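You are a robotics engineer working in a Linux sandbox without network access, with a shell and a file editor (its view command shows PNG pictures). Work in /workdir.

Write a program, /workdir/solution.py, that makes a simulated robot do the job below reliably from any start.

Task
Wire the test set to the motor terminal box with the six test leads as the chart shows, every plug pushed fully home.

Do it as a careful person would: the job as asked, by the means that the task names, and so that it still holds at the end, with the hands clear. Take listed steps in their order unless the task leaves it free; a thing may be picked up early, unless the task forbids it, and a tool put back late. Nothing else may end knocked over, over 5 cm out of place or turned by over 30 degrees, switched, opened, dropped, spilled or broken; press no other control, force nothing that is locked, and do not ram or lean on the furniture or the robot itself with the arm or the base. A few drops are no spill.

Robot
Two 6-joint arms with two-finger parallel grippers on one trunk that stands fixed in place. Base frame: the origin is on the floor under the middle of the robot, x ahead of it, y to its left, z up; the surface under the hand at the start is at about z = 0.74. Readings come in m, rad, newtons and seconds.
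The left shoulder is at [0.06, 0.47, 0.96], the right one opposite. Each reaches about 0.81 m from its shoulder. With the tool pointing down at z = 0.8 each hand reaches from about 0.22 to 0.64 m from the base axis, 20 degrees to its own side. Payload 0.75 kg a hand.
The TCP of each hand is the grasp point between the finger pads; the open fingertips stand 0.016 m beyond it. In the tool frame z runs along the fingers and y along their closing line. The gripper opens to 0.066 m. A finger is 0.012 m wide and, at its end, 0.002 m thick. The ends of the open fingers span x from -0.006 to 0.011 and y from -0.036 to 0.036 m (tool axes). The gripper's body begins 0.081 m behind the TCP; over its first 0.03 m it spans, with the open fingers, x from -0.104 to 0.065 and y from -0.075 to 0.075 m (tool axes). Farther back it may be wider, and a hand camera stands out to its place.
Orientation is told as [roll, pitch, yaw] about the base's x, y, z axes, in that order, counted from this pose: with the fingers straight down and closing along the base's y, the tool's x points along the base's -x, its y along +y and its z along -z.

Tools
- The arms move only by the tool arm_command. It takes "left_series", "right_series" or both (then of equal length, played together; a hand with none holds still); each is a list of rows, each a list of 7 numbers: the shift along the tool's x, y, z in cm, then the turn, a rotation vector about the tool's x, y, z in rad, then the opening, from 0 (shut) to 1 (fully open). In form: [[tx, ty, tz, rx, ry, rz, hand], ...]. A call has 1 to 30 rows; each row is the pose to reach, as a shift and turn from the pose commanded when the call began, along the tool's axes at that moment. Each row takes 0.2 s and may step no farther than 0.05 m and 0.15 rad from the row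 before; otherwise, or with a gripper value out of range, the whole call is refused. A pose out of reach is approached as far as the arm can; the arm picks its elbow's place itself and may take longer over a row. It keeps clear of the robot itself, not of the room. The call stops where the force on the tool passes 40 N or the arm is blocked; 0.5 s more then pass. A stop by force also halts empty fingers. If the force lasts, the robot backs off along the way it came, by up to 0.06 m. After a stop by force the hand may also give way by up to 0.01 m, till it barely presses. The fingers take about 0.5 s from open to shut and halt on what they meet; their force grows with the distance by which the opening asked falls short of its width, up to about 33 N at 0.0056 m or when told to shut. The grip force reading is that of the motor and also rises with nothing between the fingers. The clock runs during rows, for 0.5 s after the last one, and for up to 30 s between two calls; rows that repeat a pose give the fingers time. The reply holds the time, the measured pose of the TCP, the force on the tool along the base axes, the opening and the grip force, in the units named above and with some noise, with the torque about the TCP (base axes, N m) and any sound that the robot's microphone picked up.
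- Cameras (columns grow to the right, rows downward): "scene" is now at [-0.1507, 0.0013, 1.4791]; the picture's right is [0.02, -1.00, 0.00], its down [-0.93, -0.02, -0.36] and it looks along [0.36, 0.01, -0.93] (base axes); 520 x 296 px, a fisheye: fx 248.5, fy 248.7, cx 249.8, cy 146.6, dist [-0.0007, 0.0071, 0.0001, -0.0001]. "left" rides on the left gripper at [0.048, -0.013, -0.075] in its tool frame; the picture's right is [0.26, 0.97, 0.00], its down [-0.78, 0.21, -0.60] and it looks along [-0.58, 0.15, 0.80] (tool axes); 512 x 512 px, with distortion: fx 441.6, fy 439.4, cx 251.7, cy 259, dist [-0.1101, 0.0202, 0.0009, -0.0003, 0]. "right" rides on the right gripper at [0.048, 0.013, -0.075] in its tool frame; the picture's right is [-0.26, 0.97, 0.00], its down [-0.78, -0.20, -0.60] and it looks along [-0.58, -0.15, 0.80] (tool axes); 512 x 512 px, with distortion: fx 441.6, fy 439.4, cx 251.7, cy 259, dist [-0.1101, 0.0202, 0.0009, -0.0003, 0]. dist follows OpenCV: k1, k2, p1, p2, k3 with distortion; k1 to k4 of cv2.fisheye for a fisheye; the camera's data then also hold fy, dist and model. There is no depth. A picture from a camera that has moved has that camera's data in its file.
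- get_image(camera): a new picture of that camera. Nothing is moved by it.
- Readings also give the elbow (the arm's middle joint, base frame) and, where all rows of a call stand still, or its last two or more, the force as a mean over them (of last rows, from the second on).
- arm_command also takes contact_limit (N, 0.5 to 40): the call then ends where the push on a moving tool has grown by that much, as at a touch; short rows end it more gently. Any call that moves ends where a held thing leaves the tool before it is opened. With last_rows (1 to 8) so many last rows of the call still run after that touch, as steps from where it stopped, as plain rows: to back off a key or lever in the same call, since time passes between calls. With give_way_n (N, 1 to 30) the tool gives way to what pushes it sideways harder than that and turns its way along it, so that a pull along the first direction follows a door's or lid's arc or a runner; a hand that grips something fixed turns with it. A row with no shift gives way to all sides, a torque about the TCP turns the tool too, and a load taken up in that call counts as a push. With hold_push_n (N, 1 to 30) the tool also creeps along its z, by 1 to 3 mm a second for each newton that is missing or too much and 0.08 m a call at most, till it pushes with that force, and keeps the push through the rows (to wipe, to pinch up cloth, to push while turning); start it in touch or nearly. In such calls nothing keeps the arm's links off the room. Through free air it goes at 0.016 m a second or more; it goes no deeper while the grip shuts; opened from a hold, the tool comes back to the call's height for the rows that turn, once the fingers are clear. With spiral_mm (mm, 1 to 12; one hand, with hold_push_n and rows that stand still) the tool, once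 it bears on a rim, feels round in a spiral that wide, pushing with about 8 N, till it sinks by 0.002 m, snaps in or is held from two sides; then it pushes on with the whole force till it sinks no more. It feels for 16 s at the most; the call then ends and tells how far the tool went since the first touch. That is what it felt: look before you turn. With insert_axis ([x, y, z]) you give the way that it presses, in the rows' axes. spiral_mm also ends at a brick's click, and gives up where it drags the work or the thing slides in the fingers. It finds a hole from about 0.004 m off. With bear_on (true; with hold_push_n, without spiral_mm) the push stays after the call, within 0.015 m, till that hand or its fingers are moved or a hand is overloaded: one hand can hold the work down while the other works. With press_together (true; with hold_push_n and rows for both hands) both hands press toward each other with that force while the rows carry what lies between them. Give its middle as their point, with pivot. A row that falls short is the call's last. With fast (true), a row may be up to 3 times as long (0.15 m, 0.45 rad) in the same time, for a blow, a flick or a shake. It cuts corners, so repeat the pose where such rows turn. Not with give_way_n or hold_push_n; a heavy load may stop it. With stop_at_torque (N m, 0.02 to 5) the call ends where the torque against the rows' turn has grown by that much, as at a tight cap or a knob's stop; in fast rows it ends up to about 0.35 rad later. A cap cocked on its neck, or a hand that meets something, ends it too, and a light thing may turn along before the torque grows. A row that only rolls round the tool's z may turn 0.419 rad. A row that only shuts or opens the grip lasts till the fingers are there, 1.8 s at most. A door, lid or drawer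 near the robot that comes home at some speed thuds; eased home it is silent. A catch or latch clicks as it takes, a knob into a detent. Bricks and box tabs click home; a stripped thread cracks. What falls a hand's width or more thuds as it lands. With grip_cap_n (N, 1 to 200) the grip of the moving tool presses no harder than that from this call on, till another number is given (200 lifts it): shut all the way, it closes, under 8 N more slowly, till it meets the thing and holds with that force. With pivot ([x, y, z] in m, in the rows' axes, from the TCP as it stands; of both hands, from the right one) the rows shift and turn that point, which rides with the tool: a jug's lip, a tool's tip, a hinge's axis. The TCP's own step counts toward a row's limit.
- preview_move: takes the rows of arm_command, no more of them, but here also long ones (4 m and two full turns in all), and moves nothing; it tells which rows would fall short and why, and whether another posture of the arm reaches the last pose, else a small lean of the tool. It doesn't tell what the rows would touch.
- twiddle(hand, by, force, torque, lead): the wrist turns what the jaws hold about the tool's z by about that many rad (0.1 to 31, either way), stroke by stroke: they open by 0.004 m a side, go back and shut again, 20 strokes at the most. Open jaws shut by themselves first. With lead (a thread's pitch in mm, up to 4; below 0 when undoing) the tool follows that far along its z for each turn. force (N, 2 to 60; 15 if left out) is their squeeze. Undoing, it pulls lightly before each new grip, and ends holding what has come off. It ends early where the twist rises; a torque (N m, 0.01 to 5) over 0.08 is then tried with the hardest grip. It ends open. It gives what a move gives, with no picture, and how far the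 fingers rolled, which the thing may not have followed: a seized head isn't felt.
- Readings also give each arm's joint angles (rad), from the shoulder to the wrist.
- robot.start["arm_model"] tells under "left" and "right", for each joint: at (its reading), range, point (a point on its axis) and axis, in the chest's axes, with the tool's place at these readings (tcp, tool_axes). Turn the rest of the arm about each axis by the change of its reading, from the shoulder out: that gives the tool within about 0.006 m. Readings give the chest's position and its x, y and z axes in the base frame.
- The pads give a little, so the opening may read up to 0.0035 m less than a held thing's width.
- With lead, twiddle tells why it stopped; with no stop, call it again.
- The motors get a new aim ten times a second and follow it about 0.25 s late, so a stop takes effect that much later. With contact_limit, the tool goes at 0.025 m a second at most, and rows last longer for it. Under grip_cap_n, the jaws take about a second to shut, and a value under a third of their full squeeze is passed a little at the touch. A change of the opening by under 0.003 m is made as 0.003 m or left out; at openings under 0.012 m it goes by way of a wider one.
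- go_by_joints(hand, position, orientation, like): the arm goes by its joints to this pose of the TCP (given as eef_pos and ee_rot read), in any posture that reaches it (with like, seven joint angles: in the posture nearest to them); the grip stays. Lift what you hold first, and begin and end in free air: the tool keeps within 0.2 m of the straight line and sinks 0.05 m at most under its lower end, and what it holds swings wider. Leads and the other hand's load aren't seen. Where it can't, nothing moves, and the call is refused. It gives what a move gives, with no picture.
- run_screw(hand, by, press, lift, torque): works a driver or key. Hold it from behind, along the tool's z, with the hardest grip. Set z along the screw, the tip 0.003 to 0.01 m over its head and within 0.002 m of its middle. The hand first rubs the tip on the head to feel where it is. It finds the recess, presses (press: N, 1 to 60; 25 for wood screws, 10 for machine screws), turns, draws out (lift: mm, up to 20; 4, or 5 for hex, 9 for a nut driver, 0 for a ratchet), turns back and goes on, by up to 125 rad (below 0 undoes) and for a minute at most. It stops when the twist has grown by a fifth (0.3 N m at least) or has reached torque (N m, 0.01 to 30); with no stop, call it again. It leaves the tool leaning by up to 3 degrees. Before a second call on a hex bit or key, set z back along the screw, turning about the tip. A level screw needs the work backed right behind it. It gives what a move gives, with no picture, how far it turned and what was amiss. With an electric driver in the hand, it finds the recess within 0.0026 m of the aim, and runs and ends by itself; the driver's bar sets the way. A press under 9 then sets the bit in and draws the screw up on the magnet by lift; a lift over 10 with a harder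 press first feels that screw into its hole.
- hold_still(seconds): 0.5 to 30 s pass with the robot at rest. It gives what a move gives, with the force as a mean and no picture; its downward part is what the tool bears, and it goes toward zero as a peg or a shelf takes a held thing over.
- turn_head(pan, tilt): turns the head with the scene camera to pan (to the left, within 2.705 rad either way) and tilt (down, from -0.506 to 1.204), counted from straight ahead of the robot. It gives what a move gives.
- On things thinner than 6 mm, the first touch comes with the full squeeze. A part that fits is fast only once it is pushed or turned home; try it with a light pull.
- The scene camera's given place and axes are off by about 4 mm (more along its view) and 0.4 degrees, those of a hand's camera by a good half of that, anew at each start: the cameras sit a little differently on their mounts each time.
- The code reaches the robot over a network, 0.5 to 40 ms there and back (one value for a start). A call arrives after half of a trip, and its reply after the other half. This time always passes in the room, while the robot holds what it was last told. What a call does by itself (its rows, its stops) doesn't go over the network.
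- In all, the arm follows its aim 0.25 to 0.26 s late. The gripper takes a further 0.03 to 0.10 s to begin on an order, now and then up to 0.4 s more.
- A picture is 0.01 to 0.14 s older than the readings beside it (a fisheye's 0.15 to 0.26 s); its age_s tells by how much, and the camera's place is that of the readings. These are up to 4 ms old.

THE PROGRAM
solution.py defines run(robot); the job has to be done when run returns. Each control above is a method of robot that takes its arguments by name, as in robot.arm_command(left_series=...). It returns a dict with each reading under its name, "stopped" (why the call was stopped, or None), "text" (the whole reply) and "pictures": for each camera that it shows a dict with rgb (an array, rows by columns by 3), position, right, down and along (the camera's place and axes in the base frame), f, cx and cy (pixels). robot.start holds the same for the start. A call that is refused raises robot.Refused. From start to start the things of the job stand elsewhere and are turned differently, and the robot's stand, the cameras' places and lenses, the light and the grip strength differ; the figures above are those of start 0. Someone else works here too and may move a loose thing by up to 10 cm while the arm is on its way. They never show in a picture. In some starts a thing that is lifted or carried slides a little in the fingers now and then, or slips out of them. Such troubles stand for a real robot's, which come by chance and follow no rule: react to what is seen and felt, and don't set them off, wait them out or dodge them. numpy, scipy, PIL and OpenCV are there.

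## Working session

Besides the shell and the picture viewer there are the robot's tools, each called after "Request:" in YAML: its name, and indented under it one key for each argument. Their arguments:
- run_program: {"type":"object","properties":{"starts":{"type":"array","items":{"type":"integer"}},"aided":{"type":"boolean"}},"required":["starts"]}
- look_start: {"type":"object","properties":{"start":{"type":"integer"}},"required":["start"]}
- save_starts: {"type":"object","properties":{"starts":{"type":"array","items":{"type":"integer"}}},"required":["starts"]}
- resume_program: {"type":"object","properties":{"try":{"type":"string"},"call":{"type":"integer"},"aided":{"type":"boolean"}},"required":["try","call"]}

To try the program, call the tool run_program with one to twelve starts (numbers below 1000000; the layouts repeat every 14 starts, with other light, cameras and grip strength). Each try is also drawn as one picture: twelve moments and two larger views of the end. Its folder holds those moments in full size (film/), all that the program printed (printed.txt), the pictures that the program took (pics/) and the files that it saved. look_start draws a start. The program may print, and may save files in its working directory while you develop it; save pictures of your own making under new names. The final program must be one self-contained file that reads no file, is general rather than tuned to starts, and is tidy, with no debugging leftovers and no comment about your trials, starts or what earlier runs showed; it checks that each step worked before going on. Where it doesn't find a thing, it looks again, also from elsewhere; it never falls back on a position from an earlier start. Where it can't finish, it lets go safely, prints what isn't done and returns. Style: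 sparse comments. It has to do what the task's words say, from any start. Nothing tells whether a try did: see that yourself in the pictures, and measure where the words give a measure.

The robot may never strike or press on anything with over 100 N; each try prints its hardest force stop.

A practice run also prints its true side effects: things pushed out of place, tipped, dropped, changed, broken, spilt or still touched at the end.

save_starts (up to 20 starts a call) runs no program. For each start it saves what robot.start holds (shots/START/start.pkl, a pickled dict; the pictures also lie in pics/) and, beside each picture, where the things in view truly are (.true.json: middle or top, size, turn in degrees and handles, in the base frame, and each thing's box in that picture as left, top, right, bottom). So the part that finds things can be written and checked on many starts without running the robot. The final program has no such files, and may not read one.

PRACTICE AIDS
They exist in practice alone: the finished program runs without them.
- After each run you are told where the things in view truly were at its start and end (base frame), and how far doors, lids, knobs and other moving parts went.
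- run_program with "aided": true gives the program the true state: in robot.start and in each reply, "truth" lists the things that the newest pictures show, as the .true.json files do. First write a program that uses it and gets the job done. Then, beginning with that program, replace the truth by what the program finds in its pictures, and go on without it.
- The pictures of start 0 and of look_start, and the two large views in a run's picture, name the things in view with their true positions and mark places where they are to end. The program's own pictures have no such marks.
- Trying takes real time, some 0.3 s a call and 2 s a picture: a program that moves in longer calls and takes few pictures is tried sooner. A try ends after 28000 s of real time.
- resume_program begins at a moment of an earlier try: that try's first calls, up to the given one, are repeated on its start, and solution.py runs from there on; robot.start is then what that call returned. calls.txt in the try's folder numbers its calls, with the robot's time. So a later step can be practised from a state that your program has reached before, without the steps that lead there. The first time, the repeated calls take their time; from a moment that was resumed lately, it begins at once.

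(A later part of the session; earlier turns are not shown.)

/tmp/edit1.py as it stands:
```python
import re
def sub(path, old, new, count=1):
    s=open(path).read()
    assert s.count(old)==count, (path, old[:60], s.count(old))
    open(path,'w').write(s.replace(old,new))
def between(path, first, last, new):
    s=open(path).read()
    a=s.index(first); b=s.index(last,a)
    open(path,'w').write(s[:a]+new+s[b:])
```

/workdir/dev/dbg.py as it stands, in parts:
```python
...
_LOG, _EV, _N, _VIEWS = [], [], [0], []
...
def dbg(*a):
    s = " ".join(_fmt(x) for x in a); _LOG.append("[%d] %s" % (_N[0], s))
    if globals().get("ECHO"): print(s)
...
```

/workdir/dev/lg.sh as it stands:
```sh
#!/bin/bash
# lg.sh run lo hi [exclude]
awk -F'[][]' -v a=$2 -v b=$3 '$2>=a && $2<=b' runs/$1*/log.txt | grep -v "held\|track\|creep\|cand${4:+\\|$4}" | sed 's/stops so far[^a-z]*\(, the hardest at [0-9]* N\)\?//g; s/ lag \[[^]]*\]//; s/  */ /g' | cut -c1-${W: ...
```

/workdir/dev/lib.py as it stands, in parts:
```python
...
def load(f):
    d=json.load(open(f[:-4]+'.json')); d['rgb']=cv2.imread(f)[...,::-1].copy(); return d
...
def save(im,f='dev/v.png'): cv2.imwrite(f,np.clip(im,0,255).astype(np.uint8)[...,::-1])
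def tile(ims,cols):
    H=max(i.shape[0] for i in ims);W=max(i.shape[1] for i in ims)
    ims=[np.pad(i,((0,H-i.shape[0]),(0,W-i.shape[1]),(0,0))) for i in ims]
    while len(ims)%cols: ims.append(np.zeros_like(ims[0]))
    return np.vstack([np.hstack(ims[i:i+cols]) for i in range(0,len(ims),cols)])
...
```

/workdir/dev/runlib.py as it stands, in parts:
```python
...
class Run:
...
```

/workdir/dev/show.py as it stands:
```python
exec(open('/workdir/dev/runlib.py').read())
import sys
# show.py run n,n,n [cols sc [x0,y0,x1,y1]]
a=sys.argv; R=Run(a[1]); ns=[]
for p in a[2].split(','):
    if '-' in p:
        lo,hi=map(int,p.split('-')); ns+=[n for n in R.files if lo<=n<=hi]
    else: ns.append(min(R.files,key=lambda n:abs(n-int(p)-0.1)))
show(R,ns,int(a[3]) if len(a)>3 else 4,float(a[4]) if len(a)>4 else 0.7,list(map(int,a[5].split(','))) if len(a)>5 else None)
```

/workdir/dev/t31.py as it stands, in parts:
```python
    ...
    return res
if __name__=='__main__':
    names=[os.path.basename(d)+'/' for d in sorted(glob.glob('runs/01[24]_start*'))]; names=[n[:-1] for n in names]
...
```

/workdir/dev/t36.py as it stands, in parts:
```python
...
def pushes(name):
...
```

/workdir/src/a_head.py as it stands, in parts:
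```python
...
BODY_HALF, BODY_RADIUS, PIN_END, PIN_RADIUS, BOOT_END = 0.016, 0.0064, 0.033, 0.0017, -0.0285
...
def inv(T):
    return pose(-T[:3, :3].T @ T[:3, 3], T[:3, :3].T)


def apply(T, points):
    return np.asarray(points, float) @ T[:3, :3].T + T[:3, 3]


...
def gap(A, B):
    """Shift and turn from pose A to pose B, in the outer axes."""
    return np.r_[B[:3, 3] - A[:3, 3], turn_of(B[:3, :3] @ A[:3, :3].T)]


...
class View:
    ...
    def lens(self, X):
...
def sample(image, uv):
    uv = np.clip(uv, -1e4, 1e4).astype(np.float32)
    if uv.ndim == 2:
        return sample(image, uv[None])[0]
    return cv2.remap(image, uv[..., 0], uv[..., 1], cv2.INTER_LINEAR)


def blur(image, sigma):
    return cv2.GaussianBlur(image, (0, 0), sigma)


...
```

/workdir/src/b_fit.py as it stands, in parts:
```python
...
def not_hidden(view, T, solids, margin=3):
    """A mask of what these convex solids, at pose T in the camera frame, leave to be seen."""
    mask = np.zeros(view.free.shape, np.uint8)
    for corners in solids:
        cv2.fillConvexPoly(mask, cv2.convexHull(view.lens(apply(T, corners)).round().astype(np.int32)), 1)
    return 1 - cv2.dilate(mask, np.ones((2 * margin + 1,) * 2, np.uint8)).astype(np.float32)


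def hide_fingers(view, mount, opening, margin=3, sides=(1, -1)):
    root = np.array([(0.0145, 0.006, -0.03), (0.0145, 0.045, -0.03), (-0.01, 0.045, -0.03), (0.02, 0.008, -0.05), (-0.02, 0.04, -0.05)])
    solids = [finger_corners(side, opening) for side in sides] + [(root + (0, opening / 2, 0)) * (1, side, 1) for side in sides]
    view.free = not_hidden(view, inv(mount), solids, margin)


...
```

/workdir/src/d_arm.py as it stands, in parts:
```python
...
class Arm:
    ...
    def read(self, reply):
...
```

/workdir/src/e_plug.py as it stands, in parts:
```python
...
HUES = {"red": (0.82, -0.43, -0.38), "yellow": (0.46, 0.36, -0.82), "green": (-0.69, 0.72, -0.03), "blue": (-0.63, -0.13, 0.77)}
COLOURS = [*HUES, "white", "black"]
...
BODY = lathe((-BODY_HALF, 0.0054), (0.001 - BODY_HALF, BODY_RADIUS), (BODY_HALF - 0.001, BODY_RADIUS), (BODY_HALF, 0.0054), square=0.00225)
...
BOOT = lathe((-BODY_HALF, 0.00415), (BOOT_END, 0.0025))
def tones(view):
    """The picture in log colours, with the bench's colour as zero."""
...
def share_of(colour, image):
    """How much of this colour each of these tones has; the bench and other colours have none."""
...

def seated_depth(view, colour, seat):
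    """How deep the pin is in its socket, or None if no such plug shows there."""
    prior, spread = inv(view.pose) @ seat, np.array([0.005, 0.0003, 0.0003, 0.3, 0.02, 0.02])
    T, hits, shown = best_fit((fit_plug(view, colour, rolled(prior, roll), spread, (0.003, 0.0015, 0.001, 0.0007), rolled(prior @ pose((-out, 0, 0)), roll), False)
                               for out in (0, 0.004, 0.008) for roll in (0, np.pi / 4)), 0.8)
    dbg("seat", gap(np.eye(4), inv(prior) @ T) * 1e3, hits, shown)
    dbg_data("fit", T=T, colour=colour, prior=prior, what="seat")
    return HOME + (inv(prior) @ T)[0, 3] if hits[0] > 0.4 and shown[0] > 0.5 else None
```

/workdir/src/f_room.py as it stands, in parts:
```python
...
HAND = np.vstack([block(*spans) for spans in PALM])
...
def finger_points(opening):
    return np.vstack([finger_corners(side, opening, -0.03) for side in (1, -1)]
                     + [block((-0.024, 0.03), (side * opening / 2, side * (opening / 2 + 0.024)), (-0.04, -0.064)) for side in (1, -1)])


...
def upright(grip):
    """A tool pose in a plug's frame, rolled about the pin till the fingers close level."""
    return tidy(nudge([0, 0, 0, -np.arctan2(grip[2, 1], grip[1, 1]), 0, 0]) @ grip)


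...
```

```bash
cd /workdir && cat > dev/t37.py <<'EOF'
exec(open('/workdir/dev/t36.py').read().split("if __name__")[0])
for d in sorted(glob.glob(f'runs/{sys.argv[1]}_start*')):
    name=os.path.basename(d); seen={}
    for x in pushes(name):
        if x[3] not in seen or not seen[x[3]][0]: seen[x[3]]=(x[4],x[6][-1][0],max(-q[3][0] for q in x[6]),x[6][0][5][0],x[6][-2][1])
    print(name[4:],' '.join(f"{v[3]}{v[1]}/{v[2]:.0f}{'' if v[0] else '!'}".ljust(7) for k,v in sorted(seen.items())))
EOF
python dev/t37.py 015; python dev/t37.py 014; python dev/show.py 015_start32 478,784,897,899 4 0.66
```

```text
start30 l25/26  l18/21  l28/36  l25/30  l18/22  r18/26  r18/26  r18/22  r18/21  r18/21  r25/31  r18/25 
start32 l18/17  l22/23  l34/38! l34/37! l18/21  l18/20  r22/28  l22/32  r22/24  l13/23  r18/25  r18/23 
start34 l25/29  l22/28  l18/21  l22/21  l18/24  l18/21  r22/28  r22/31  r25/29  r22/26  r18/19  r31/33 
start35 l25/26  l18/20  l25/27  r22/26  l25/33  r22/30  r22/28  r22/25  r22/25  r22/25  r22/25  r18/23 
start36 l22/23  l22/23  l22/25  l25/27  l18/28  r18/24  r22/22  r25/26  r18/20  r25/30  r22/23  r22/24 
start37 l22/25  l22/26  l18/21  r22/29  l18/23  r25/31  r22/26  r22/23  r22/23  r22/23  r22/22  r22/21 
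start38 l22/23  l18/22  l22/25  l22/28  l22/28  l25/27  r25/28  l18/21  r22/30  r25/31  r22/26  r22/24 
start39 l31/32  l22/25  l18/20  r22/29  l18/23  r22/24  r22/28  r22/26  r22/31  r18/18  r22/26  r18/22 
start40 l22/25  l22/24  l22/22  l22/23  l18/24  r18/24  r22/25  r22/25  r18/22  r25/31  r18/19  r18/19 
start41 l18/23  l18/21  l22/25  l18/21  l18/21  l18/22  r18/22  l22/32  r18/23  r31/31  r22/27  r22/27 
start42 l18/18  l22/23  l22/23  l18/25  l22/26  l25/30  r22/27  l22/19  r18/22  r25/29  r22/27  r22/26 
start43 l18/18  l18/20  l22/25  l22/24  l22/25  l25/30  r25/32  r22/25  r22/24  r18/20  r22/26  r18/18 
start10 l22/22  l34/32  l22/28  l18/18  l22/24  l22/25  r18/24  l22/24  r25/27  r22/25  r18/17  r22/21 
start11 l18/21  l22/25  l13/17  r22/33  r22/28  r18/24  r18/19 
start12 l22/24  l22/23  l34/33  l22/25  l22/28  l13/22  r18/22  r18/17  r18/22  r18/18  r18/19  r22/30 
start13 l22/23  l25/29  l25/24  l22/25  l34/33! l25/29  r18/25  l25/30  r22/30  l25/28  r22/30  r18/22 
start28 l22/23  l22/27  l22/28  l18/23  l28/27  l18/20  r22/29  r22/25  r18/21  r18/21  r18/19  r18/23 
start29 l28/31  l22/22  l22/20  l25/26  l25/32  l18/22  r22/26  r22/25  r25/24  r18/17  r25/28  r25/29 
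start31 l22/25  l18/24  l22/27  l25/31  r18/22  r22/23  r22/27  r22/21  r31/35  r28/33  r22/20  r34/40 
start33 l34/34  l22/25  l18/22  l28/31  l13/22  r22/28  r18/18  r25/33  r25/28  r25/24  r34/38  r31/31 
start6 l25/28  l22/22  l25/29  l22/26  r13/19  r22/28  r25/30  r22/24  r18/21 
start7 l18/18  l22/24  l28/28  l18/26  l22/27  r18/23  r18/23  r18/20  r25/29  r18/23  r18/17  r28/32 
start8 l25/27  l25/26  l22/22  r18/24  l22/27  r18/24  r18/21  r18/21  r22/24  r25/33  r22/25  r22/25 
start9 l22/20  l25/29  l18/20  r25/31  r22/30  r18/23  r18/17  r22/28  r25/29  r18/20  r18/24  r18/19 
```

View /workdir/dev/v.png

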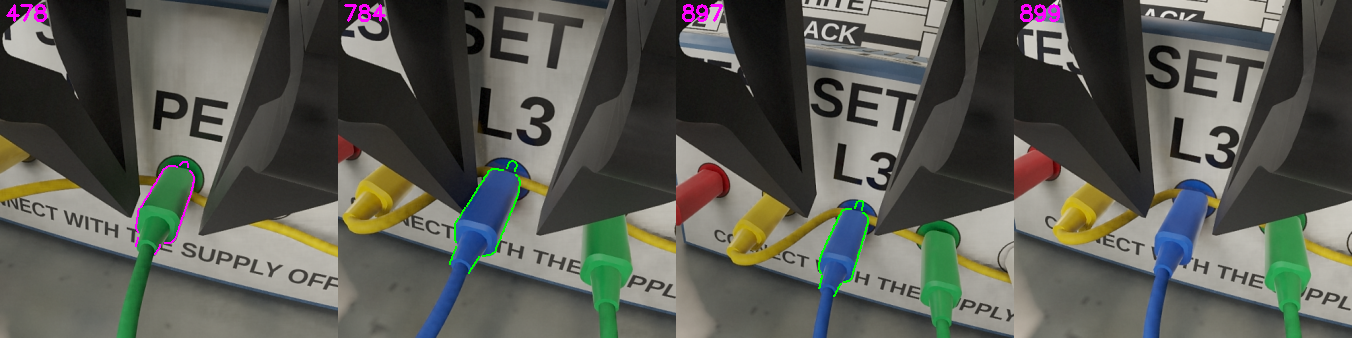

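```bash
cd /workdir && grep "== \(lay\|direct\)\|plugs yellow\|setback" runs/015_start32/log.txt | awk -F'[][]' '$2<300' | cut -c1-130; python - <<'EOF'
exec(open('/workdir/dev/runlib.py').read())
R=Run('015_start32'); print([n for n in R.vev if 160<n<300])
EOF
```

```text
[30] plugs yellow []
[32] plugs yellow []
[34] plugs yellow []
[36] plugs yellow [([362.0, -45.0], 37, 0.91)]
[39] plugs yellow [([364.0, -45.0], 36, 0.95), ([402.0, -101.0], 35, 0.92)]
[41] plugs yellow [([364.0, -45.0], 36, 0.95), ([402.0, -101.0], 35, 0.92)]
[43] plugs yellow [([364.0, -45.0], 36, 0.95), ([402.0, -101.0], 35, 0.92)]
[45] plugs yellow [([364.0, -45.0], 36, 0.95), ([402.0, -101.0], 35, 0.92)]
[47] plugs yellow [([363.0, -45.0], 37, 0.96), ([403.0, -101.0], 32, 0.91)]
[49] == lay yellow right [ 0.363 -0.045] 37 to [0.33 0.03] 20 0.4103
[67] == direct black left [0.424 0.042] 17 (0, 5)
[108] == direct black right [ 0.44 -0.02] 8 (1, 4)
[146] plugs yellow [([345.0, 19.0], 126, 0.89)]
[148] plugs yellow [([403.0, -101.0], 33, 0.91), ([345.0, 19.0], 126, 0.89)]
[152] == lay yellow right [0.3447 0.0191] 126 to [0.35   0.1095] 20 0.133
[174] plugs yellow [([358.0, 117.0], 50, 0.88)]
[178] plugs yellow [([405.0, -103.0], 38, 0.94), ([358.0, 117.0], 50, 0.88)]
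[180] == lay yellow right [ 0.405 -0.103] 38 to [0.43 0.02] 0 0.24
[200] plugs yellow [([358.0, 125.0], 44, 0.9), ([442.0, 17.0], 59, 0.75)]
[200] == direct yellow left [0.3577 0.1247] 44 (0, 1)
[241] plugs yellow [([468.0, 13.0], 31, 0.92)]
[241] == direct yellow right [0.4677 0.0127] 31 (1, 0)
[286] == direct red left [0.443 0.192] -36 (1, 1)
[164, 166, 174, 178, 180, 182, 184, 190, 192, 200, 202, 204, 210, 212, 214, 216, 218, 220, 222, 224, 226, 228, 230, 232, 234, 237, 241, 245, 247, 249, 255, 257, 259, 261, 263, 265, 267, 269, 271, 273, 275, 277, 280, 286, 288, 290, 296, 298]
```

View /workdir/runs/015_start32/film.png

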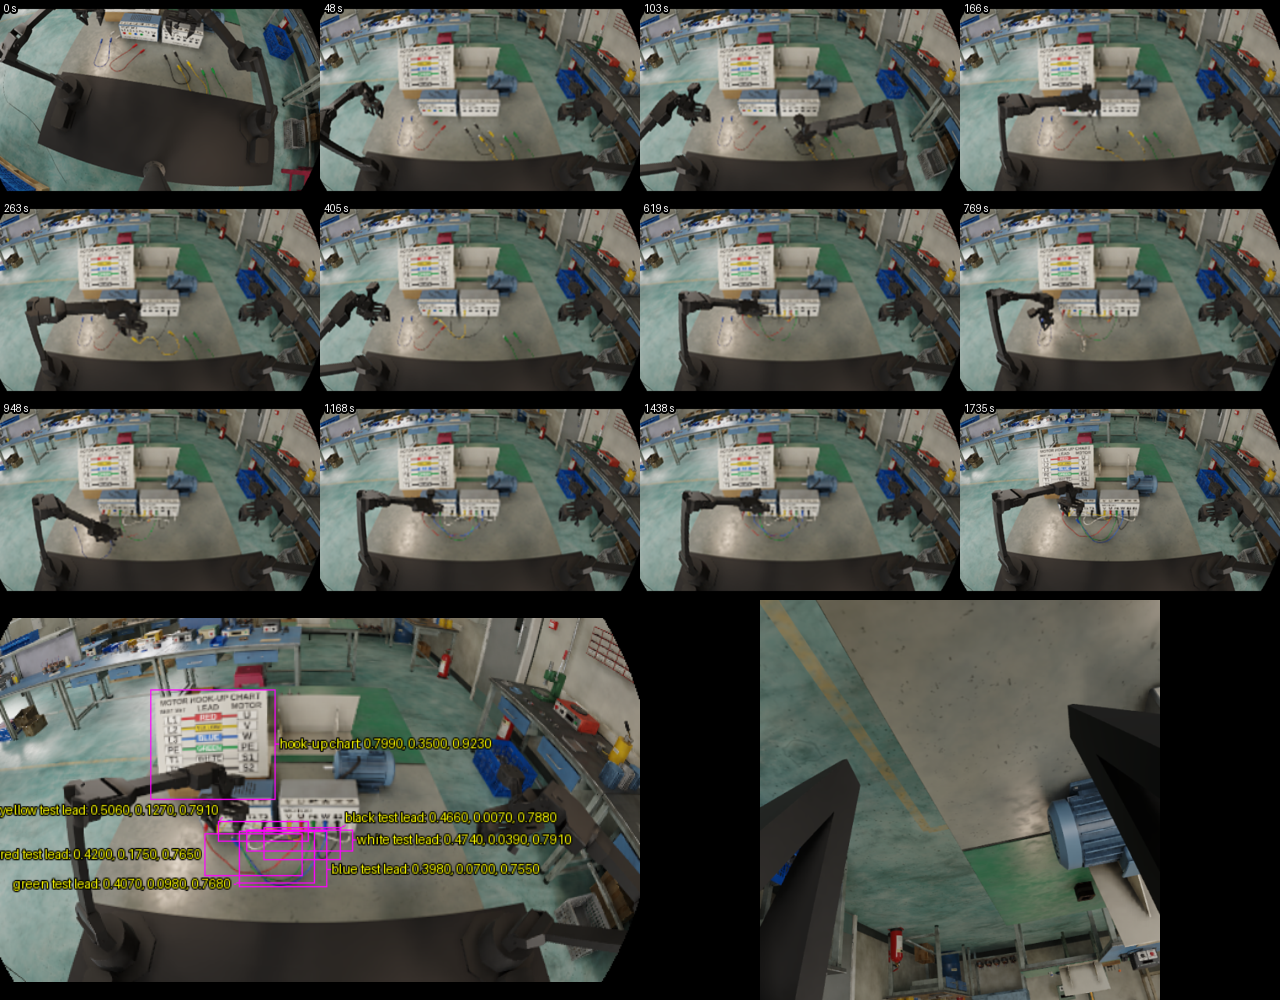

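```bash
cd /workdir && python dev/show.py 015_start32 146,174,178,200,241,257,259,280,286,298 5 0.56
```

```text
(no output)
```

View /workdir/dev/v.png

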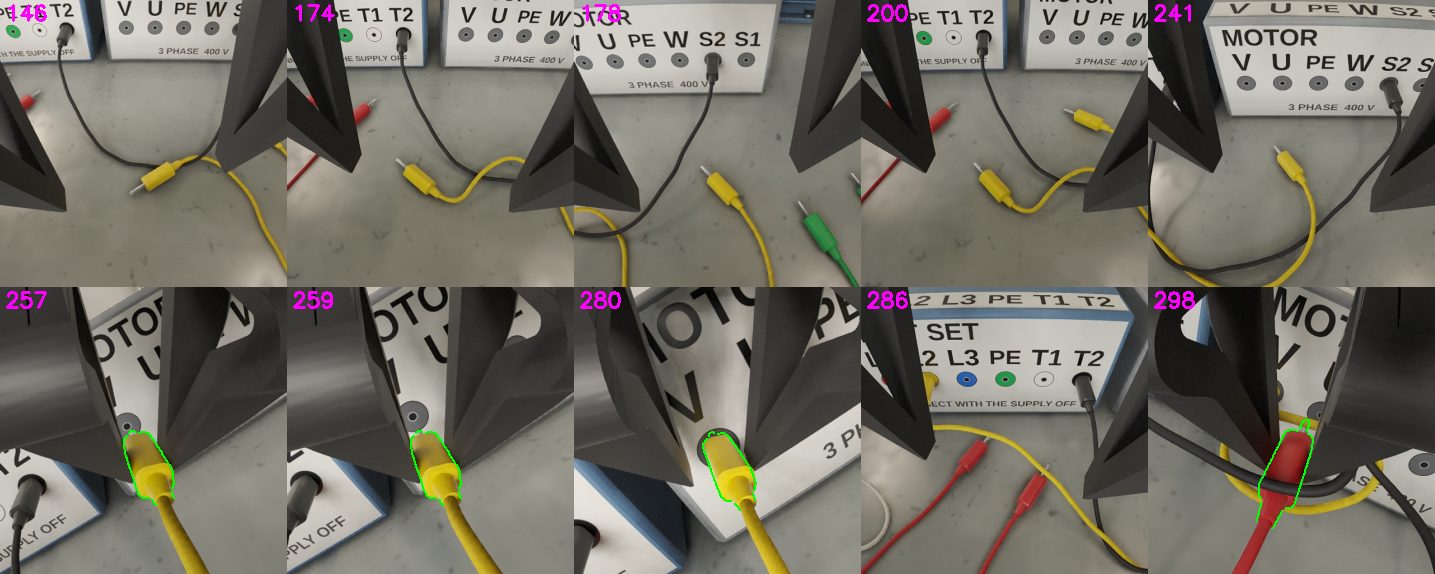

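```bash
cd /workdir && ls dev | tr '\n' ' '; echo; for a in "34 264 274" "34 417 428" "34 440 444" "41 198 207" "41 222 228" "41 386 392" "41 468 475" "41 564 571"; do set -- $a; echo "--- $1"; dev/lg.sh 015_start$1 $2 $3 'refit\|held\|creep\|cand' | sed 's/the commanded pose is now.*//; s/(the readings are from after the stop)//' | cut -c1-210 | tail -7; done
```

```text
aid.py base.py build.py cam.py dbg.py dry.py e1.py e2.py e3.py e4.py e5.py ev_find.py fing.py id1.py id2.py id3.py kin.py lg.sh lib.py m_hand0.png m_hand12.png m_hand4.png m_hand8.png m_scene.png mont.py mt.py ov.py pan0.py pan1.py pp.pkl pushes.py relearn.py rows.npy runlib.py show.py t1.py t10.py t11.py t12.py t13.py t14.py t15.py t16.py t2.py t20.py t21.py t22.py t23.py t24.py t25.py t26.py t27.py t28.py t29.py t3.py t30.py t31.py t32.py t33.py t34.py t35.py t36.py t37.py t4.py t5.py t6.py t7.py t8.py t9.py trk.py v.png v2.png x_collect.py 
--- 34
[269] landed [ 0.2 -0.9 -1.3]
[270] mv left [461.8 182.4 758.4] q [0.78, 0.72, 1.59, -0.57, 0.79, 1.57] F [-8.9 6.8 9.7] op 0.0234 
[270] landed [ 0.7 -1.5 -1.4]
[271] mv left [461.6 182.5 758.4] q [0.78, 0.72, 1.59, -0.57, 0.79, 1.57] F [-2.1 1.6 2.3] op 0.0237 
[272] mv left [461.7 182.4 758.5] q [0.78, 0.72, 1.59, -0.57, 0.79, 1.57] F [-1.7 1.9 0.5] op 0.012 
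[273] !! setback the left hand met something
[274] mv left [445.3 177.3 803. ] q [0.81, 0.61, 1.62, -0.52, 0.88, 1.54] F [-0.08 0.01 0.27] op 0.024 
--- 34
[422] mv left [451.2 183.7 757.9] q [0.88, 0.72, 1.7, -0.98, 0.8, 1.99] F [-0.6 -0.4 1.4] op 0.0246 
[423] mv left [451.8 184.4 758. ] q [0.88, 0.72, 1.7, -0.98, 0.81, 1.99] F [-0.11 0.73 0.59] op 0.0126 
[424] mv left [427.5 177.6 801.1] q [0.93, 0.6, 1.75, -0.89, 0.89, 1.93] F [ 8.2 -3.5 -4.2] op 0.0129 
[426] mv left [424.6 189.5 841.1] q [0.91, 0.48, 1.8, -0.85, 0.9, 1.68] F [-1.1 5.8 1.2] op 0.0129 stopped in row 9 (left hand): the arm was blocked; the commanded p
[426] !! setback the left hand met something
[427] mv left [404.1 214.7 848.2] q [0.92, 0.37, 1.98, -0.96, 0.82, 1.79] F [-3.3 5. -0.1] op 0.0126 stopped in row 5 (left hand): the force on the tool passed its l
[428] mv left [405.7 214.5 848.3] q [0.92, 0.37, 1.97, -0.95, 0.83, 1.78] F [-4.1 4.4 0.8] op 0.0237 heard: thud 
--- 34
[440] mv left [439.3 186. 761.6] q [0.82, 0.7, 1.64, -0.58, 0.84, 1.77] F [-4.1 3.6 0.1] op 0.012 
[441] mv left [423.3 174.8 803.1] q [0.86, 0.6, 1.65, -0.53, 0.94, 1.74] F [ 3.5 -3. -4.4] op 0.012 
[443] mv left [407.2 110.5 838.5] q [0.92, 0.55, 1.58, -0.38, 0.87, 0.86] F [ 3.7 -0.9 -0.9] op 0.012 stopped in row 17 (left hand): the arm was blocked; the command
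[443] !! setback the left hand met something
[444] mv left [370.1 149.3 845.6] q [0.99, 0.39, 1.86, -0.63, 0.8, 1.47] F [ 5.5 -0.8 -6.7] op 0.012 stopped in row 8 (left hand): the arm was blocked; the commanded
--- 41
[202] landed [-1.1 -1.7 -0.7]
[203] mv left [483.6 326.2 761.3] q [0.51, 0.59, 1.95, -0.97, 0.58, 1.54] F [-13.3 2.6 15.5] op 0.0226 
[203] landed [-0.6 -2.1 -1.1]
[204] mv left [483.4 326.4 761.7] q [0.51, 0.59, 1.95, -0.97, 0.58, 1.55] F [-2.2 -0.4 3.8] op 0.0232 
[205] mv left [483.6 327.5 762. ] q [0.51, 0.59, 1.95, -0.97, 0.58, 1.55] F [-1. 0.7 1.2] op 0.0124 
[206] !! setback the left hand met something
[207] mv left [458. 313.9 805.1] q [0.57, 0.45, 2.01, -0.83, 0.66, 1.44] F [ 0.6 -0.19 -0.45] op 0.024 
--- 41
[223] mv left [404.3 356.7 784.8] q [0.54, 0.34, 2.34, -1.26, 0.47, 1.74] F [-4.2 1.6 3. ] op 0.0128 
[225] mv left [404.1 356.7 761.8] q [0.53, 0.42, 2.34, -1.39, 0.45, 1.89] F [-9.5 2.1 11.8] op 0.0126 
[226] mv left [405.4 357.7 762.3] q [0.53, 0.43, 2.34, -1.41, 0.45, 1.91] F [-10.1 1.8 14.6] op 0.0226 
[227] mv left [406.6 367.8 765.6] q [0.51, 0.42, 2.35, -1.42, 0.47, 1.91] F [-0.8 0.6 1.7] op 0.0444 stopped in row 2 (left hand): the force on the tool passed its l
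[227] !! setback the left hand met something
[228] mv left [338.8 335.6 871.2] q [0.76, -0.01, 2.43, -0.79, 0.73, 1.42] F [ 1.5 -0.4 -4.4] op 0.0504 
--- 41
[386] landed [ 1.3 -1.5 -0.3]
[387] mv left [410. 178.7 758.4] q [0.74, 0.54, 1.99, -0.55, 0.26, 1.04] F [-2.5 1.9 2.5] op 0.024 
[388] mv left [410.8 177.6 759.4] q [0.73, 0.54, 1.99, -0.54, 0.26, 1.02] F [-2.3 1.3 0.9] op 0.013 
[389] mv left [389.9 186. 803.1] q [0.76, 0.38, 2.06, -0.4, 0.34, 0.9] F [ 4.7 -4. -4.6] op 0.0126 
[391] mv left [482.5 103.6 827. ] q [0.77, 0.68, 1.38, -0.25, 0.82, 1.13] F [ 7.4 -6.5 0.3] op 0.012 stopped in row 13 (left hand): the arm was blocked; the commande
[391] !! setback the left hand met something
[392] mv left [452.3 102.3 833. ] q [0.82, 0.61, 1.5, -0.29, 0.77, 1.21] F [ 7.4 -7.2 -3.1] op 0.012 
--- 41
[470] landed [-1. 2.2 0.3]
[471] mv right [ 469.9 -193. 758. ] q [0.77, 0.68, 1.73, -0.8, 0.65, 1.81] F [-9. -3.5 13.8] op 0.0252 
[471] landed [ 0.1 2.7 -0.1]
[472] mv right [ 471.1 -192.7 759.4] q [0.77, 0.68, 1.73, -0.81, 0.66, 1.81] F [-2. -2.1 0.7] op 0.0242 
[473] mv right [ 471.1 -192.7 759.5] q [0.77, 0.68, 1.73, -0.81, 0.65, 1.81] F [-0.08 -0.06 0.09] op 0.012 
[474] !! setback the right hand met something
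[475] mv right [ 444.8 -187.9 800.1] q [0.82, 0.56, 1.79, -0.73, 0.73, 1.76] F [0.4 0.63 0.4 ] op 0.024 
--- 41
[566] landed [ 3.3 1.3 -2.3]
[567] mv left [458. 260.9 759.1] q [0.54, 0.54, 1.96, -0.51, 0.36, 1.16] F [-4.9 1.4 3.7] op 0.0236 
[568] mv left [458.2 258.7 759.9] q [0.54, 0.54, 1.96, -0.51, 0.36, 1.16] F [-3.1 0. 1.7] op 0.0048 
[569] mv left [434.8 260.9 804.2] q [0.57, 0.39, 2.02, -0.39, 0.46, 1.06] F [ 5.2 -3.4 -4.6] op 0.0044 
[570] mv left [425.9 271.9 843.6] q [0.57, 0.26, 2.06, -0.35, 0.55, 0.93] F [3.7 4. 0.5] op 0.0038 stopped in row 8 (left hand): the arm was blocked; the commanded p
[570] !! setback the left hand met something
[571] mv left [419.8 264.6 842.8] q [0.59, 0.26, 2.06, -0.33, 0.56, 0.92] F [-0.1 1.4 -1.1] op 0.0238 
```

```bash
cd /workdir && for a in "34 273" "34 427" "34 426" "41 206" "41 227" "41 391" "41 474" "41 570"; do set -- $a; grep "^\[$2\]   mv" runs/015_start$1/log.txt | sed 's/the commanded pose is now.*//' | cut -c1-330; done; grep -h "mv " runs/01[45]_start*/log.txt | grep -o "stopped in row [0-9]* ([a-z ]*): [a-z ]*" | sed 's/[0-9]\+/N/; s/left\|right/X/' | sort | uniq -c; grep "== \(lay\|direct\)" runs/015_start34/log.txt | awk -F'[][]' '$2>250 && $2<500' | cut -c1-130; python dev/show.py 015_start34 412,418,425,430,436,442,448,454,464,467 5 0.56 2>&1 | tail -1; python - <<'EOF'
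exec(open('/workdir/dev/runlib.py').read())
R=Run('015_start34'); print([n for n in R.vev if 405<n<490])
EOF
```

```text
[273]   mv left [445.3 177.3 803. ] q [0.81, 0.61, 1.62, -0.52, 0.88, 1.54] lag [ 0.9 -5.9 15.7] F [ 6.3 -5.8 -4.1] op 0 stopped in row 7 (left hand): the held thing left the tool; 
[427]   mv left [404.1 214.7 848.2] q [0.92, 0.37, 1.98, -0.96, 0.82, 1.79] lag [-50.5 -29.1 -60.5] F [-3.3  5.  -0.1] op 0.0126 stopped in row 5 (left hand): the force on the tool passed its limit at 57 N (the readings are from after the stop); 
[426]   mv left [424.6 189.5 841.1] q [0.91, 0.48, 1.8, -0.85, 0.9, 1.68] lag [ -73.  -211.7  -51.1] F [-1.1  5.8  1.2] op 0.0129 stopped in row 9 (left hand): the arm was blocked; 
[206]   mv left [458.1 313.8 805.1] q [0.57, 0.45, 2.01, -0.83, 0.66, 1.44] lag [ 3.  -4.8 12.4] F [ 5.6 -2.9 -4.7] op 0 stopped in row 8 (left hand): the held thing left the tool; 
[227]   mv left [406.6 367.8 765.6] q [0.51, 0.42, 2.35, -1.42, 0.47, 1.91] lag [-21.6 -26.5  44.4] F [-0.8  0.6  1.7] op 0.0444 stopped in row 2 (left hand): the force on the tool passed its limit at 48 N (the readings are from after the stop); 
[391]   mv left [482.5 103.6 827. ] q [0.77, 0.68, 1.38, -0.25, 0.82, 1.13] lag [-13.4 -79.7   8.8] F [ 7.4 -6.5  0.3] op 0.012 stopped in row 13 (left hand): the arm was blocked; 
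[474]   mv right [ 444.8 -188.   800.1] q [0.82, 0.56, 1.79, -0.73, 0.73, 1.76] lag [ 4.   4.9 22.2] F [ 5.4  5.1 -4.4] op 0 stopped in row 8 (right hand): the held thing left the tool; 
[570]   mv left [425.9 271.9 843.6] q [0.57, 0.26, 2.06, -0.35, 0.55, 0.93] lag [-117.1 -220.9  -54.3] F [3.7 4.  0.5] op 0.0038 stopped in row 8 (left hand): the arm was blocked; 
     74 stopped in row N (X hand): the arm was blocked
      2 stopped in row N (X hand): the arm was blocked 
     74 stopped in row N (X hand): the force on the tool passed its limit at 
      8 stopped in row N (X hand): the held thing left the tool
[264] == lay white left [0.467 0.188] 23 to [0.39  0.188] 20 0.1552
[281] == lay yellow right [ 0.377 -0.177] 38 to [0.35  0.005] 40 0.2555
[305] == direct yellow right [ 0.423 -0.227] 2 (1, 0)
[344] == direct yellow left [0.3538 0.0056] 30 (0, 1)
[391] == lay green right [ 0.498 -0.254] 30 to [ 0.43  -0.239] 0 0.1183
[413] == lay white left [0.4575 0.1833] 24 to [ 0.35 -0.02] -40 0.2523
[433] == lay white left [0.4418 0.1978] 29 to [ 0.35 -0.02] -40 0.2607
[452] == lay white left [0.403  0.1423] 32 to [ 0.35 -0.02] -40 0.2916
[476] == lay white left [0.4345 0.1182] 6 to [ 0.33  -0.005] -20 0.2931
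[496] == direct white left [0.4358 0.2478] 29 (0, 4)
[411, 413, 415, 417, 419, 425, 431, 433, 435, 437, 442, 448, 450, 452, 454, 456, 458, 460, 462, 472, 474, 476, 478, 480, 486, 488]
```

```bash
cd /workdir && python dev/show.py 015_start34 411,413,425,431,433,442,448,450,472,474 5 0.56; cp dev/v.png dev/v2.png; python - <<'EOF'
exec(open('/workdir/dev/runlib.py').read())
R=Run('015_start41'); print([n for n in R.vev if 380<n<400 or 550<n<590 or 215<n<235])
EOF
```

```text
[216, 222, 224, 230, 232, 382, 384, 390, 394, 551, 554, 558, 560, 562, 564, 574, 576, 578, 580, 582, 584, 586]
```

View /workdir/dev/v2.png

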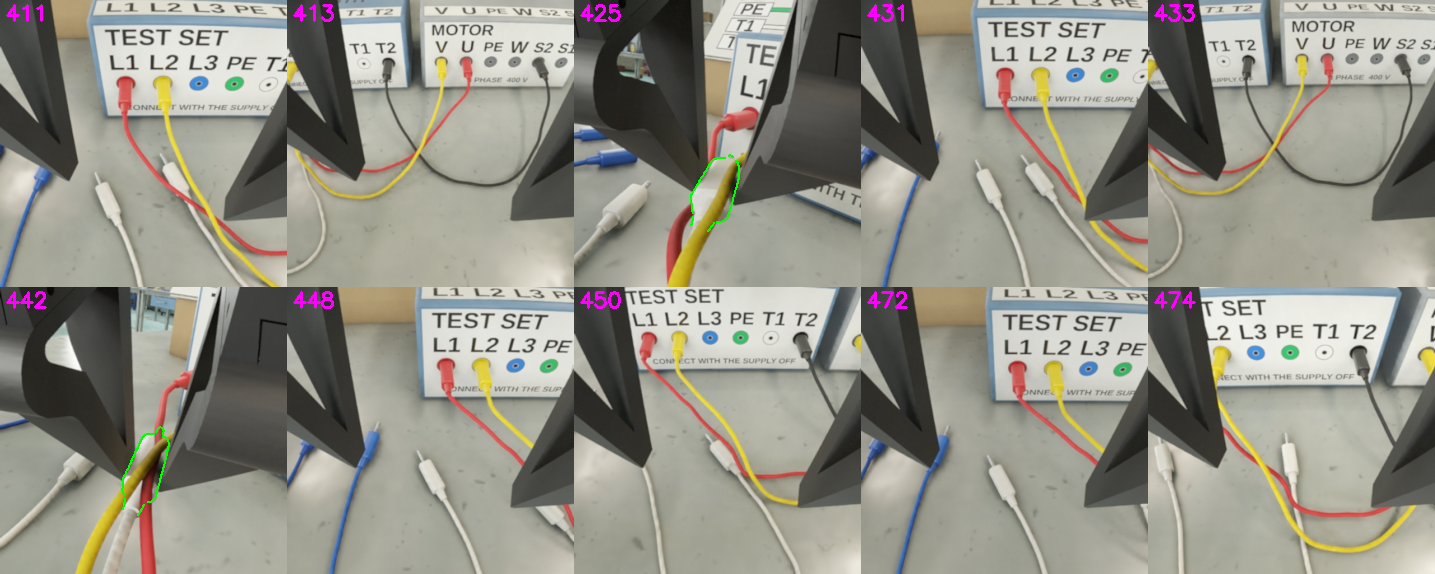

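```bash
cd /workdir && cat > dev/t38.py <<'EOF'
exec(open('/workdir/dev/runlib.py').read())
import re,sys
from multiprocessing import Pool
def strays(view, mount, opening, colour, held):
    view = copy.copy(view)
    hide_fingers(view, mount, opening, 4, [np.sign(mount[1, 3])])
    T=inv(mount)@held
    inside = (1 - not_hidden(view, T, (BODY, BOOT), 0)) * view.free
    inside = cv2.erode(inside, np.ones((7, 7))) > 0
    image = blur(np.log(view.rgb + 10),1.0)
    t=blur(tones(view),1.0)
    out={}
    for other in HUES:
        if other!=colour: out[other]=(share_of(other,t)[inside]>0.25).mean()
    ch=np.linalg.norm(t-t.mean(-1,keepdims=True),axis=-1)[inside]; lum=image.mean(-1)[inside]
    if colour in HUES:
        out['black']=((ch<0.2)&(lum<np.log(60))).mean()
        out['white']=((ch<0.15)&(lum>np.log(90))).mean()
    elif colour=='white': out['black']=(lum<np.log(50)).mean()
    else: out['white']=(lum>np.log(120)).mean()
    return out
def one(name):
    R=Run(name); res=[]
    for e in R.ev:
        if e['kind']=='fit' and e['what']=='held' and e.get('fresh') and e['n'] in R.vev:
            v=R.view(e['n']); s=strays(v,v.mount,v.opening,e['colour'],v.mount@e['T'])
            res.append((name,e['n'],e['colour'],s,v.mount@e['T']))
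    return res
if __name__=='__main__':
    names=[os.path.basename(d) for d in sorted(glob.glob('runs/01[45]_start*'))]
    with Pool(2) as p: r=sum(p.map(one,names),[])
    pickle.dump(r,open('/tmp/stray.pkl','wb')); print(len(r))
    for k in COLOURS:
        x=sorted([(q[3][k],q[0][1:].replace('_start','_'),q[1],q[2][:3]) for q in r if k in q[3]],reverse=True)
        print(k,' '.join('%s:%d(%s %.2f)'%(b,c,d,a) for a,b,c,d in x[:10] if a>0.005))
EOF
time python dev/t38.py
```

```text
542
red 14_31:311(whi 0.53) 15_34:442(whi 0.24) 15_38:297(whi 0.12) 14_11:214(bla 0.09) 15_39:204(bla 0.05) 14_31:203(bla 0.03)
yellow 15_34:425(whi 0.45) 15_34:442(whi 0.37) 14_13:379(red 0.12) 15_41:390(red 0.02)
green 
blue 
white 14_10:685(gre 0.28) 15_40:756(gre 0.28) 14_33:944(gre 0.27) 14_7:735(gre 0.26) 15_36:704(gre 0.25) 14_10:602(gre 0.24) 14_10:665(gre 0.23) 15_30:634(gre 0.22) 14_31:543(yel 0.21) 14_29:808(gre 0.20)
black 14_31:311(whi 0.35) 15_34:442(whi 0.30) 14_31:634(yel 0.18) 15_34:425(whi 0.10) 14_13:253(yel 0.10) 15_37:375(yel 0.06) 15_38:297(whi 0.05) 15_41:222(whi 0.03) 14_10:537(whi 0.02) 15_41:663(whi 0.02)
real	0m20.703s
user	0m35.339s
sys	0m4.992s
```

```bash
cd /workdir && cat > dev/t39.py <<'EOF'
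exec(open('/workdir/dev/runlib.py').read())
import sys
out=[]; RS={}
for a in sys.argv[2:]:
    s,n=a.split(':'); name=('0'+s.replace('_','_start')); R=RS.setdefault(name,Run(name)); n=min(R.vev,key=lambda k:abs(k-int(n))); v=R.view(n)
    im=(255*(v.rgb/255)**0.75)[::-1,::-1]; im=im[130:,60:452] if sys.argv[1]=='c' else im
    im=np.ascontiguousarray(cv2.resize(im,(236,230),interpolation=cv2.INTER_AREA).clip(0,255).astype(np.uint8)); cv2.putText(im,f'{s}:{n}',(3,16),0,0.55,(255,0,255),2); out.append(im)
save(tile(out,6))
EOF
python dev/t39.py c 14_31:311 15_38:297 14_11:214 15_39:204 14_31:203 14_13:379 15_41:390 14_31:634 14_13:253 15_37:375 15_41:222 14_10:537 15_41:663 15_32:296 15_32:298 14_10:685 15_41:564 15_41:574
```

```text
(no output)
```

View /workdir/dev/v.png

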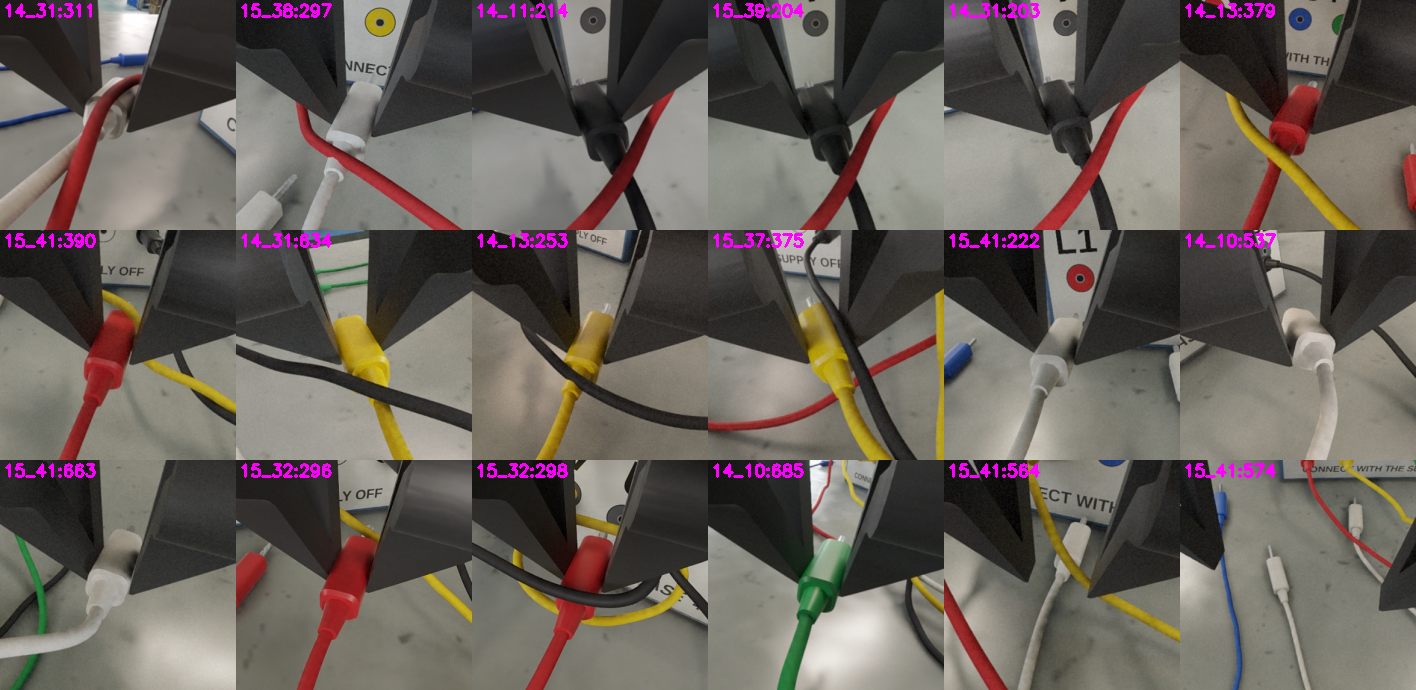

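```bash
cd /workdir && python - <<'EOF'
exec(open('/workdir/dev/runlib.py').read())
R=Run('015_start41')
for e in R.ev:
    if e['kind']=='move' and 222<e['n']<229:
        T=e['tool']; print(e['n'],(T[:3,3]*1e3).round(),'roll',np.degrees(np.arcsin(T[2,1])).round(),'lean',np.degrees(np.arccos(-T[2,2])).round(),e['q'].round(2),(gap(T,e['aim'])*1e3).round(), apply(T,HAND)[:,2].min().round(3), apply(T,finger_points(0.044))[:,2].min().round(3))
EOF
grep "== lay" runs/015_start41/log.txt | sed -n 3,5p;  python dev/show.py 015_start41 216,222,224,230 4 0.6
```

```text
223 [404. 357. 785.] roll 15.0 lean 33.0 [ 0.54  0.34  2.34 -1.26  0.47  1.74] [  1.  11.  -0. -73.  16. 116.] 0.797 0.762
225 [404. 357. 762.] roll 15.0 lean 33.0 [ 0.53  0.42  2.34 -1.39  0.45  1.89] [  1.  12.  -2. -64.  15. 119.] 0.775 0.739
226 [405. 358. 762.] roll 15.0 lean 34.0 [ 0.53  0.43  2.34 -1.41  0.45  1.91] [ -1.  11.  -3. -67.  22. 119.] 0.775 0.739
227 [407. 368. 766.] roll 16.0 lean 34.0 [ 0.51  0.42  2.35 -1.42  0.47  1.91] [-29. -13.  40. -85.  28.  90.] 0.777 0.742
228 [339. 336. 871.] roll 16.0 lean 34.0 [ 0.76 -0.01  2.43 -0.79  0.73  1.42] [ -3.   4.   2. -84.  23.  87.] 0.883 0.848
[197] == lay white left [0.491 0.335] 8 to [0.43  0.365] 0 0.1572
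[212] == lay white left [0.4764 0.3306] 7 to [0.41   0.3606] 0 0.1698
[232] == lay yellow right [ 0.3767 -0.0621] 43 to [0.35   0.1127] 40 0.1628
```

View /workdir/dev/v.png

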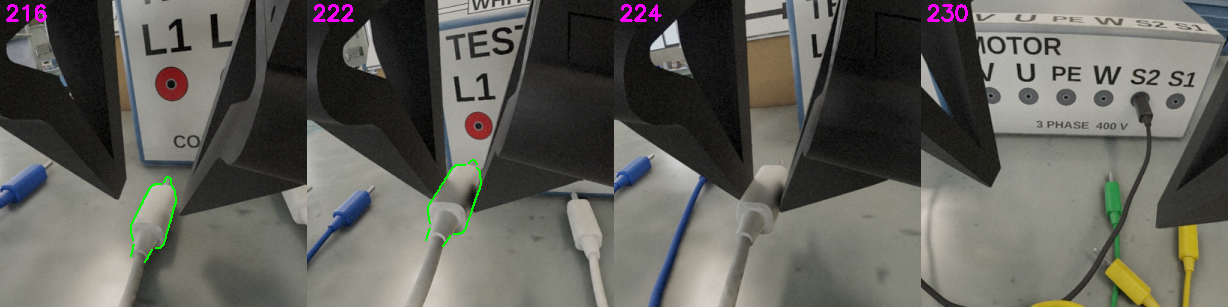

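```bash
cd /workdir && cat dev/relearn.py dev/build.py; sed -n 1,60p src/c_panel.py | grep -n "class Panel" -A25; grep -n "self\.[a-z_]* *=" src/c_panel.py | cut -c1-140
```

```text
exec(open('/workdir/dev/runlib.py').read())
import re
def panels_of(R):
    """Re-learn the panels of a run from its pictures."""
    log=open(R.dir+'/log.txt').read()
    x=np.array(re.search(r'panels \[[^\]]*\] \[([^\]]*)\]',log).group(1).split(),float).reshape(2,3)
    ns=[int(n) for n in re.findall(r'\[(\d+)\] learn',log)]
    P=[Panel(flat(a,b,TABLE+SOCKET_HEIGHT,c)) for a,b,c in x]
    for k,name in enumerate(SIDE):
        n=[n for n in ns if R.vev[n]['arm']==name][-1]; v=R.view(n); v.pose=R.vev[n]['pose']
        assert P[k].learn(v)
    return P
def overlay(v,P,T,sc=1.0):
    im=cv2.resize(255*(v.rgb/255)**0.7,None,fx=sc,fy=sc); im[cv2.resize(v.free,im.shape[1::-1])<0.5]*=(0.6,0.6,1)
    for u in v.lens(apply(T,P.marks))*sc:
        x,y=u.round().astype(int)
        if 0<=x<im.shape[1] and 0<=y<im.shape[0]: im[y:y+2,x:x+2]=(255,0,0)
    return im[::-1,::-1]
import sys,glob,re
# usage: build.py [final | dev [extra.py]]
mode=sys.argv[1]
text="".join(open(f).read() for f in sorted(glob.glob('/workdir/src/*.py')))
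if mode=='final':
    text="".join(l for l in text.splitlines(True) if not re.match(r'\s*dbg\w*\(',l))
    text=text.rstrip()+"\n"
else:
    text+="\n"+open('/workdir/dev/dbg.py').read()
    for f in sys.argv[2:]: text+="\n"+open(f).read()
    text+='''
_run = run
def run(robot):
    import traceback
    try: _run(_Spy(robot))
    except Exception: dbg(traceback.format_exc()); print(traceback.format_exc()[-900:])
    finally: dbg_save()
'''
compile(text,'solution.py','exec')
open('/workdir/solution.py','w').write(text)
print(len(text.splitlines()),'lines')
53:class Panel:
54-    """One box's face. Once learnt from a picture, it tells where a hand camera really is."""
55-
56-    CELL = 0.0005
57-
58-    def __init__(self, T):
59-        self.pose = T
60-        self.print = None
59:        self.pose = T
60:        self.print = None
110:        self.print = blur(sample(grey, grid), 0.7)
117:        self.marks = (face_grid(self.CELL)[0, 0] + on_face(*(found.T * self.CELL)))[strength > 0]
118:        self.darker = on_face(*darker.T)[strength > 0]
```

Request:
save_starts:
  starts: [32]

```text
shots/32: start.pkl, pics/000_scene.true.json, pics/000_right.true.json, pics/000_left.true.json
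```

```bash
cd /workdir && cat > /tmp/e.py <<'EOF'
exec(open('/tmp/edit1.py').read())
sub('src/e_plug.py','''def seated_depth(view''','''def fouled(view, mount, colour, held):
    """Tells whether another lead's cable lies on the held plug, between the fingers."""
    top = np.array(list(itertools.product(np.linspace(-0.006, 0.012, 13), np.linspace(-0.004, 0.004, 9), [BODY_RADIUS + 0.0017])))
    seen = sample(tones(view), view.lens(apply(inv(mount) @ inv(upright(inv(held))), top)))
    shares = {other: (share_of(other, seen) > (0.8 if other == "black" else 0.25)).mean() for other in (*HUES, "black") if other != colour}
    dbg("fouled", {other: round(share, 2) for other, share in shares.items() if share})
    return max(shares.values()) > 0.25


def seated_depth(view''')
EOF
python /tmp/e.py; cat > dev/t40.py <<'EOF'
exec(open('/workdir/dev/runlib.py').read())
r=pickle.load(open('/tmp/stray.pkl','rb')); RS={}; out=[]
for name,n,c,s,H in r:
    R=RS.setdefault(name,None) or Run(name); RS[name]=R; v=R.view(n); _LOG.clear(); fouled(v,v.mount,c,H)
    d=eval(_LOG[-1].split('fouled ')[1].replace('np.float64',''))
    if d: out.append((max(d.values()),name[1:].replace('_start','_'),n,c,d))
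for x in sorted(out,reverse=True)[:22]: print('%s:%d'%x[1:3],*x[3:])
EOF
python dev/t40.py
```

```text
15_34:442 white {'red': 0.12, 'yellow': 0.36}
14_31:311 white {'red': 0.29, 'blue': 0.01}
15_34:425 white {'yellow': 0.21}
15_43:184 red {'yellow': 0.1}
15_41:390 red {'yellow': 0.09}
14_29:193 red {'yellow': 0.07}
15_40:295 white {'blue': 0.06}
15_32:210 yellow {'red': 0.05}
14_13:316 yellow {'red': 0.04}
14_12:457 white {'black': 0.04}
15_40:756 green {'red': 0.03}
15_39:515 white {'blue': 0.03, 'black': 0.03}
15_34:315 yellow {'green': 0.03}
15_30:634 green {'red': 0.03}
15_30:466 white {'black': 0.03}
14_8:161 white {'black': 0.03}
14_31:379 white {'yellow': 0.03, 'black': 0.01}
14_29:808 green {'red': 0.03}
14_12:620 yellow {'red': 0.03}
14_12:439 white {'black': 0.03}
14_12:326 white {'blue': 0.03}
14_10:685 green {'red': 0.03}
```

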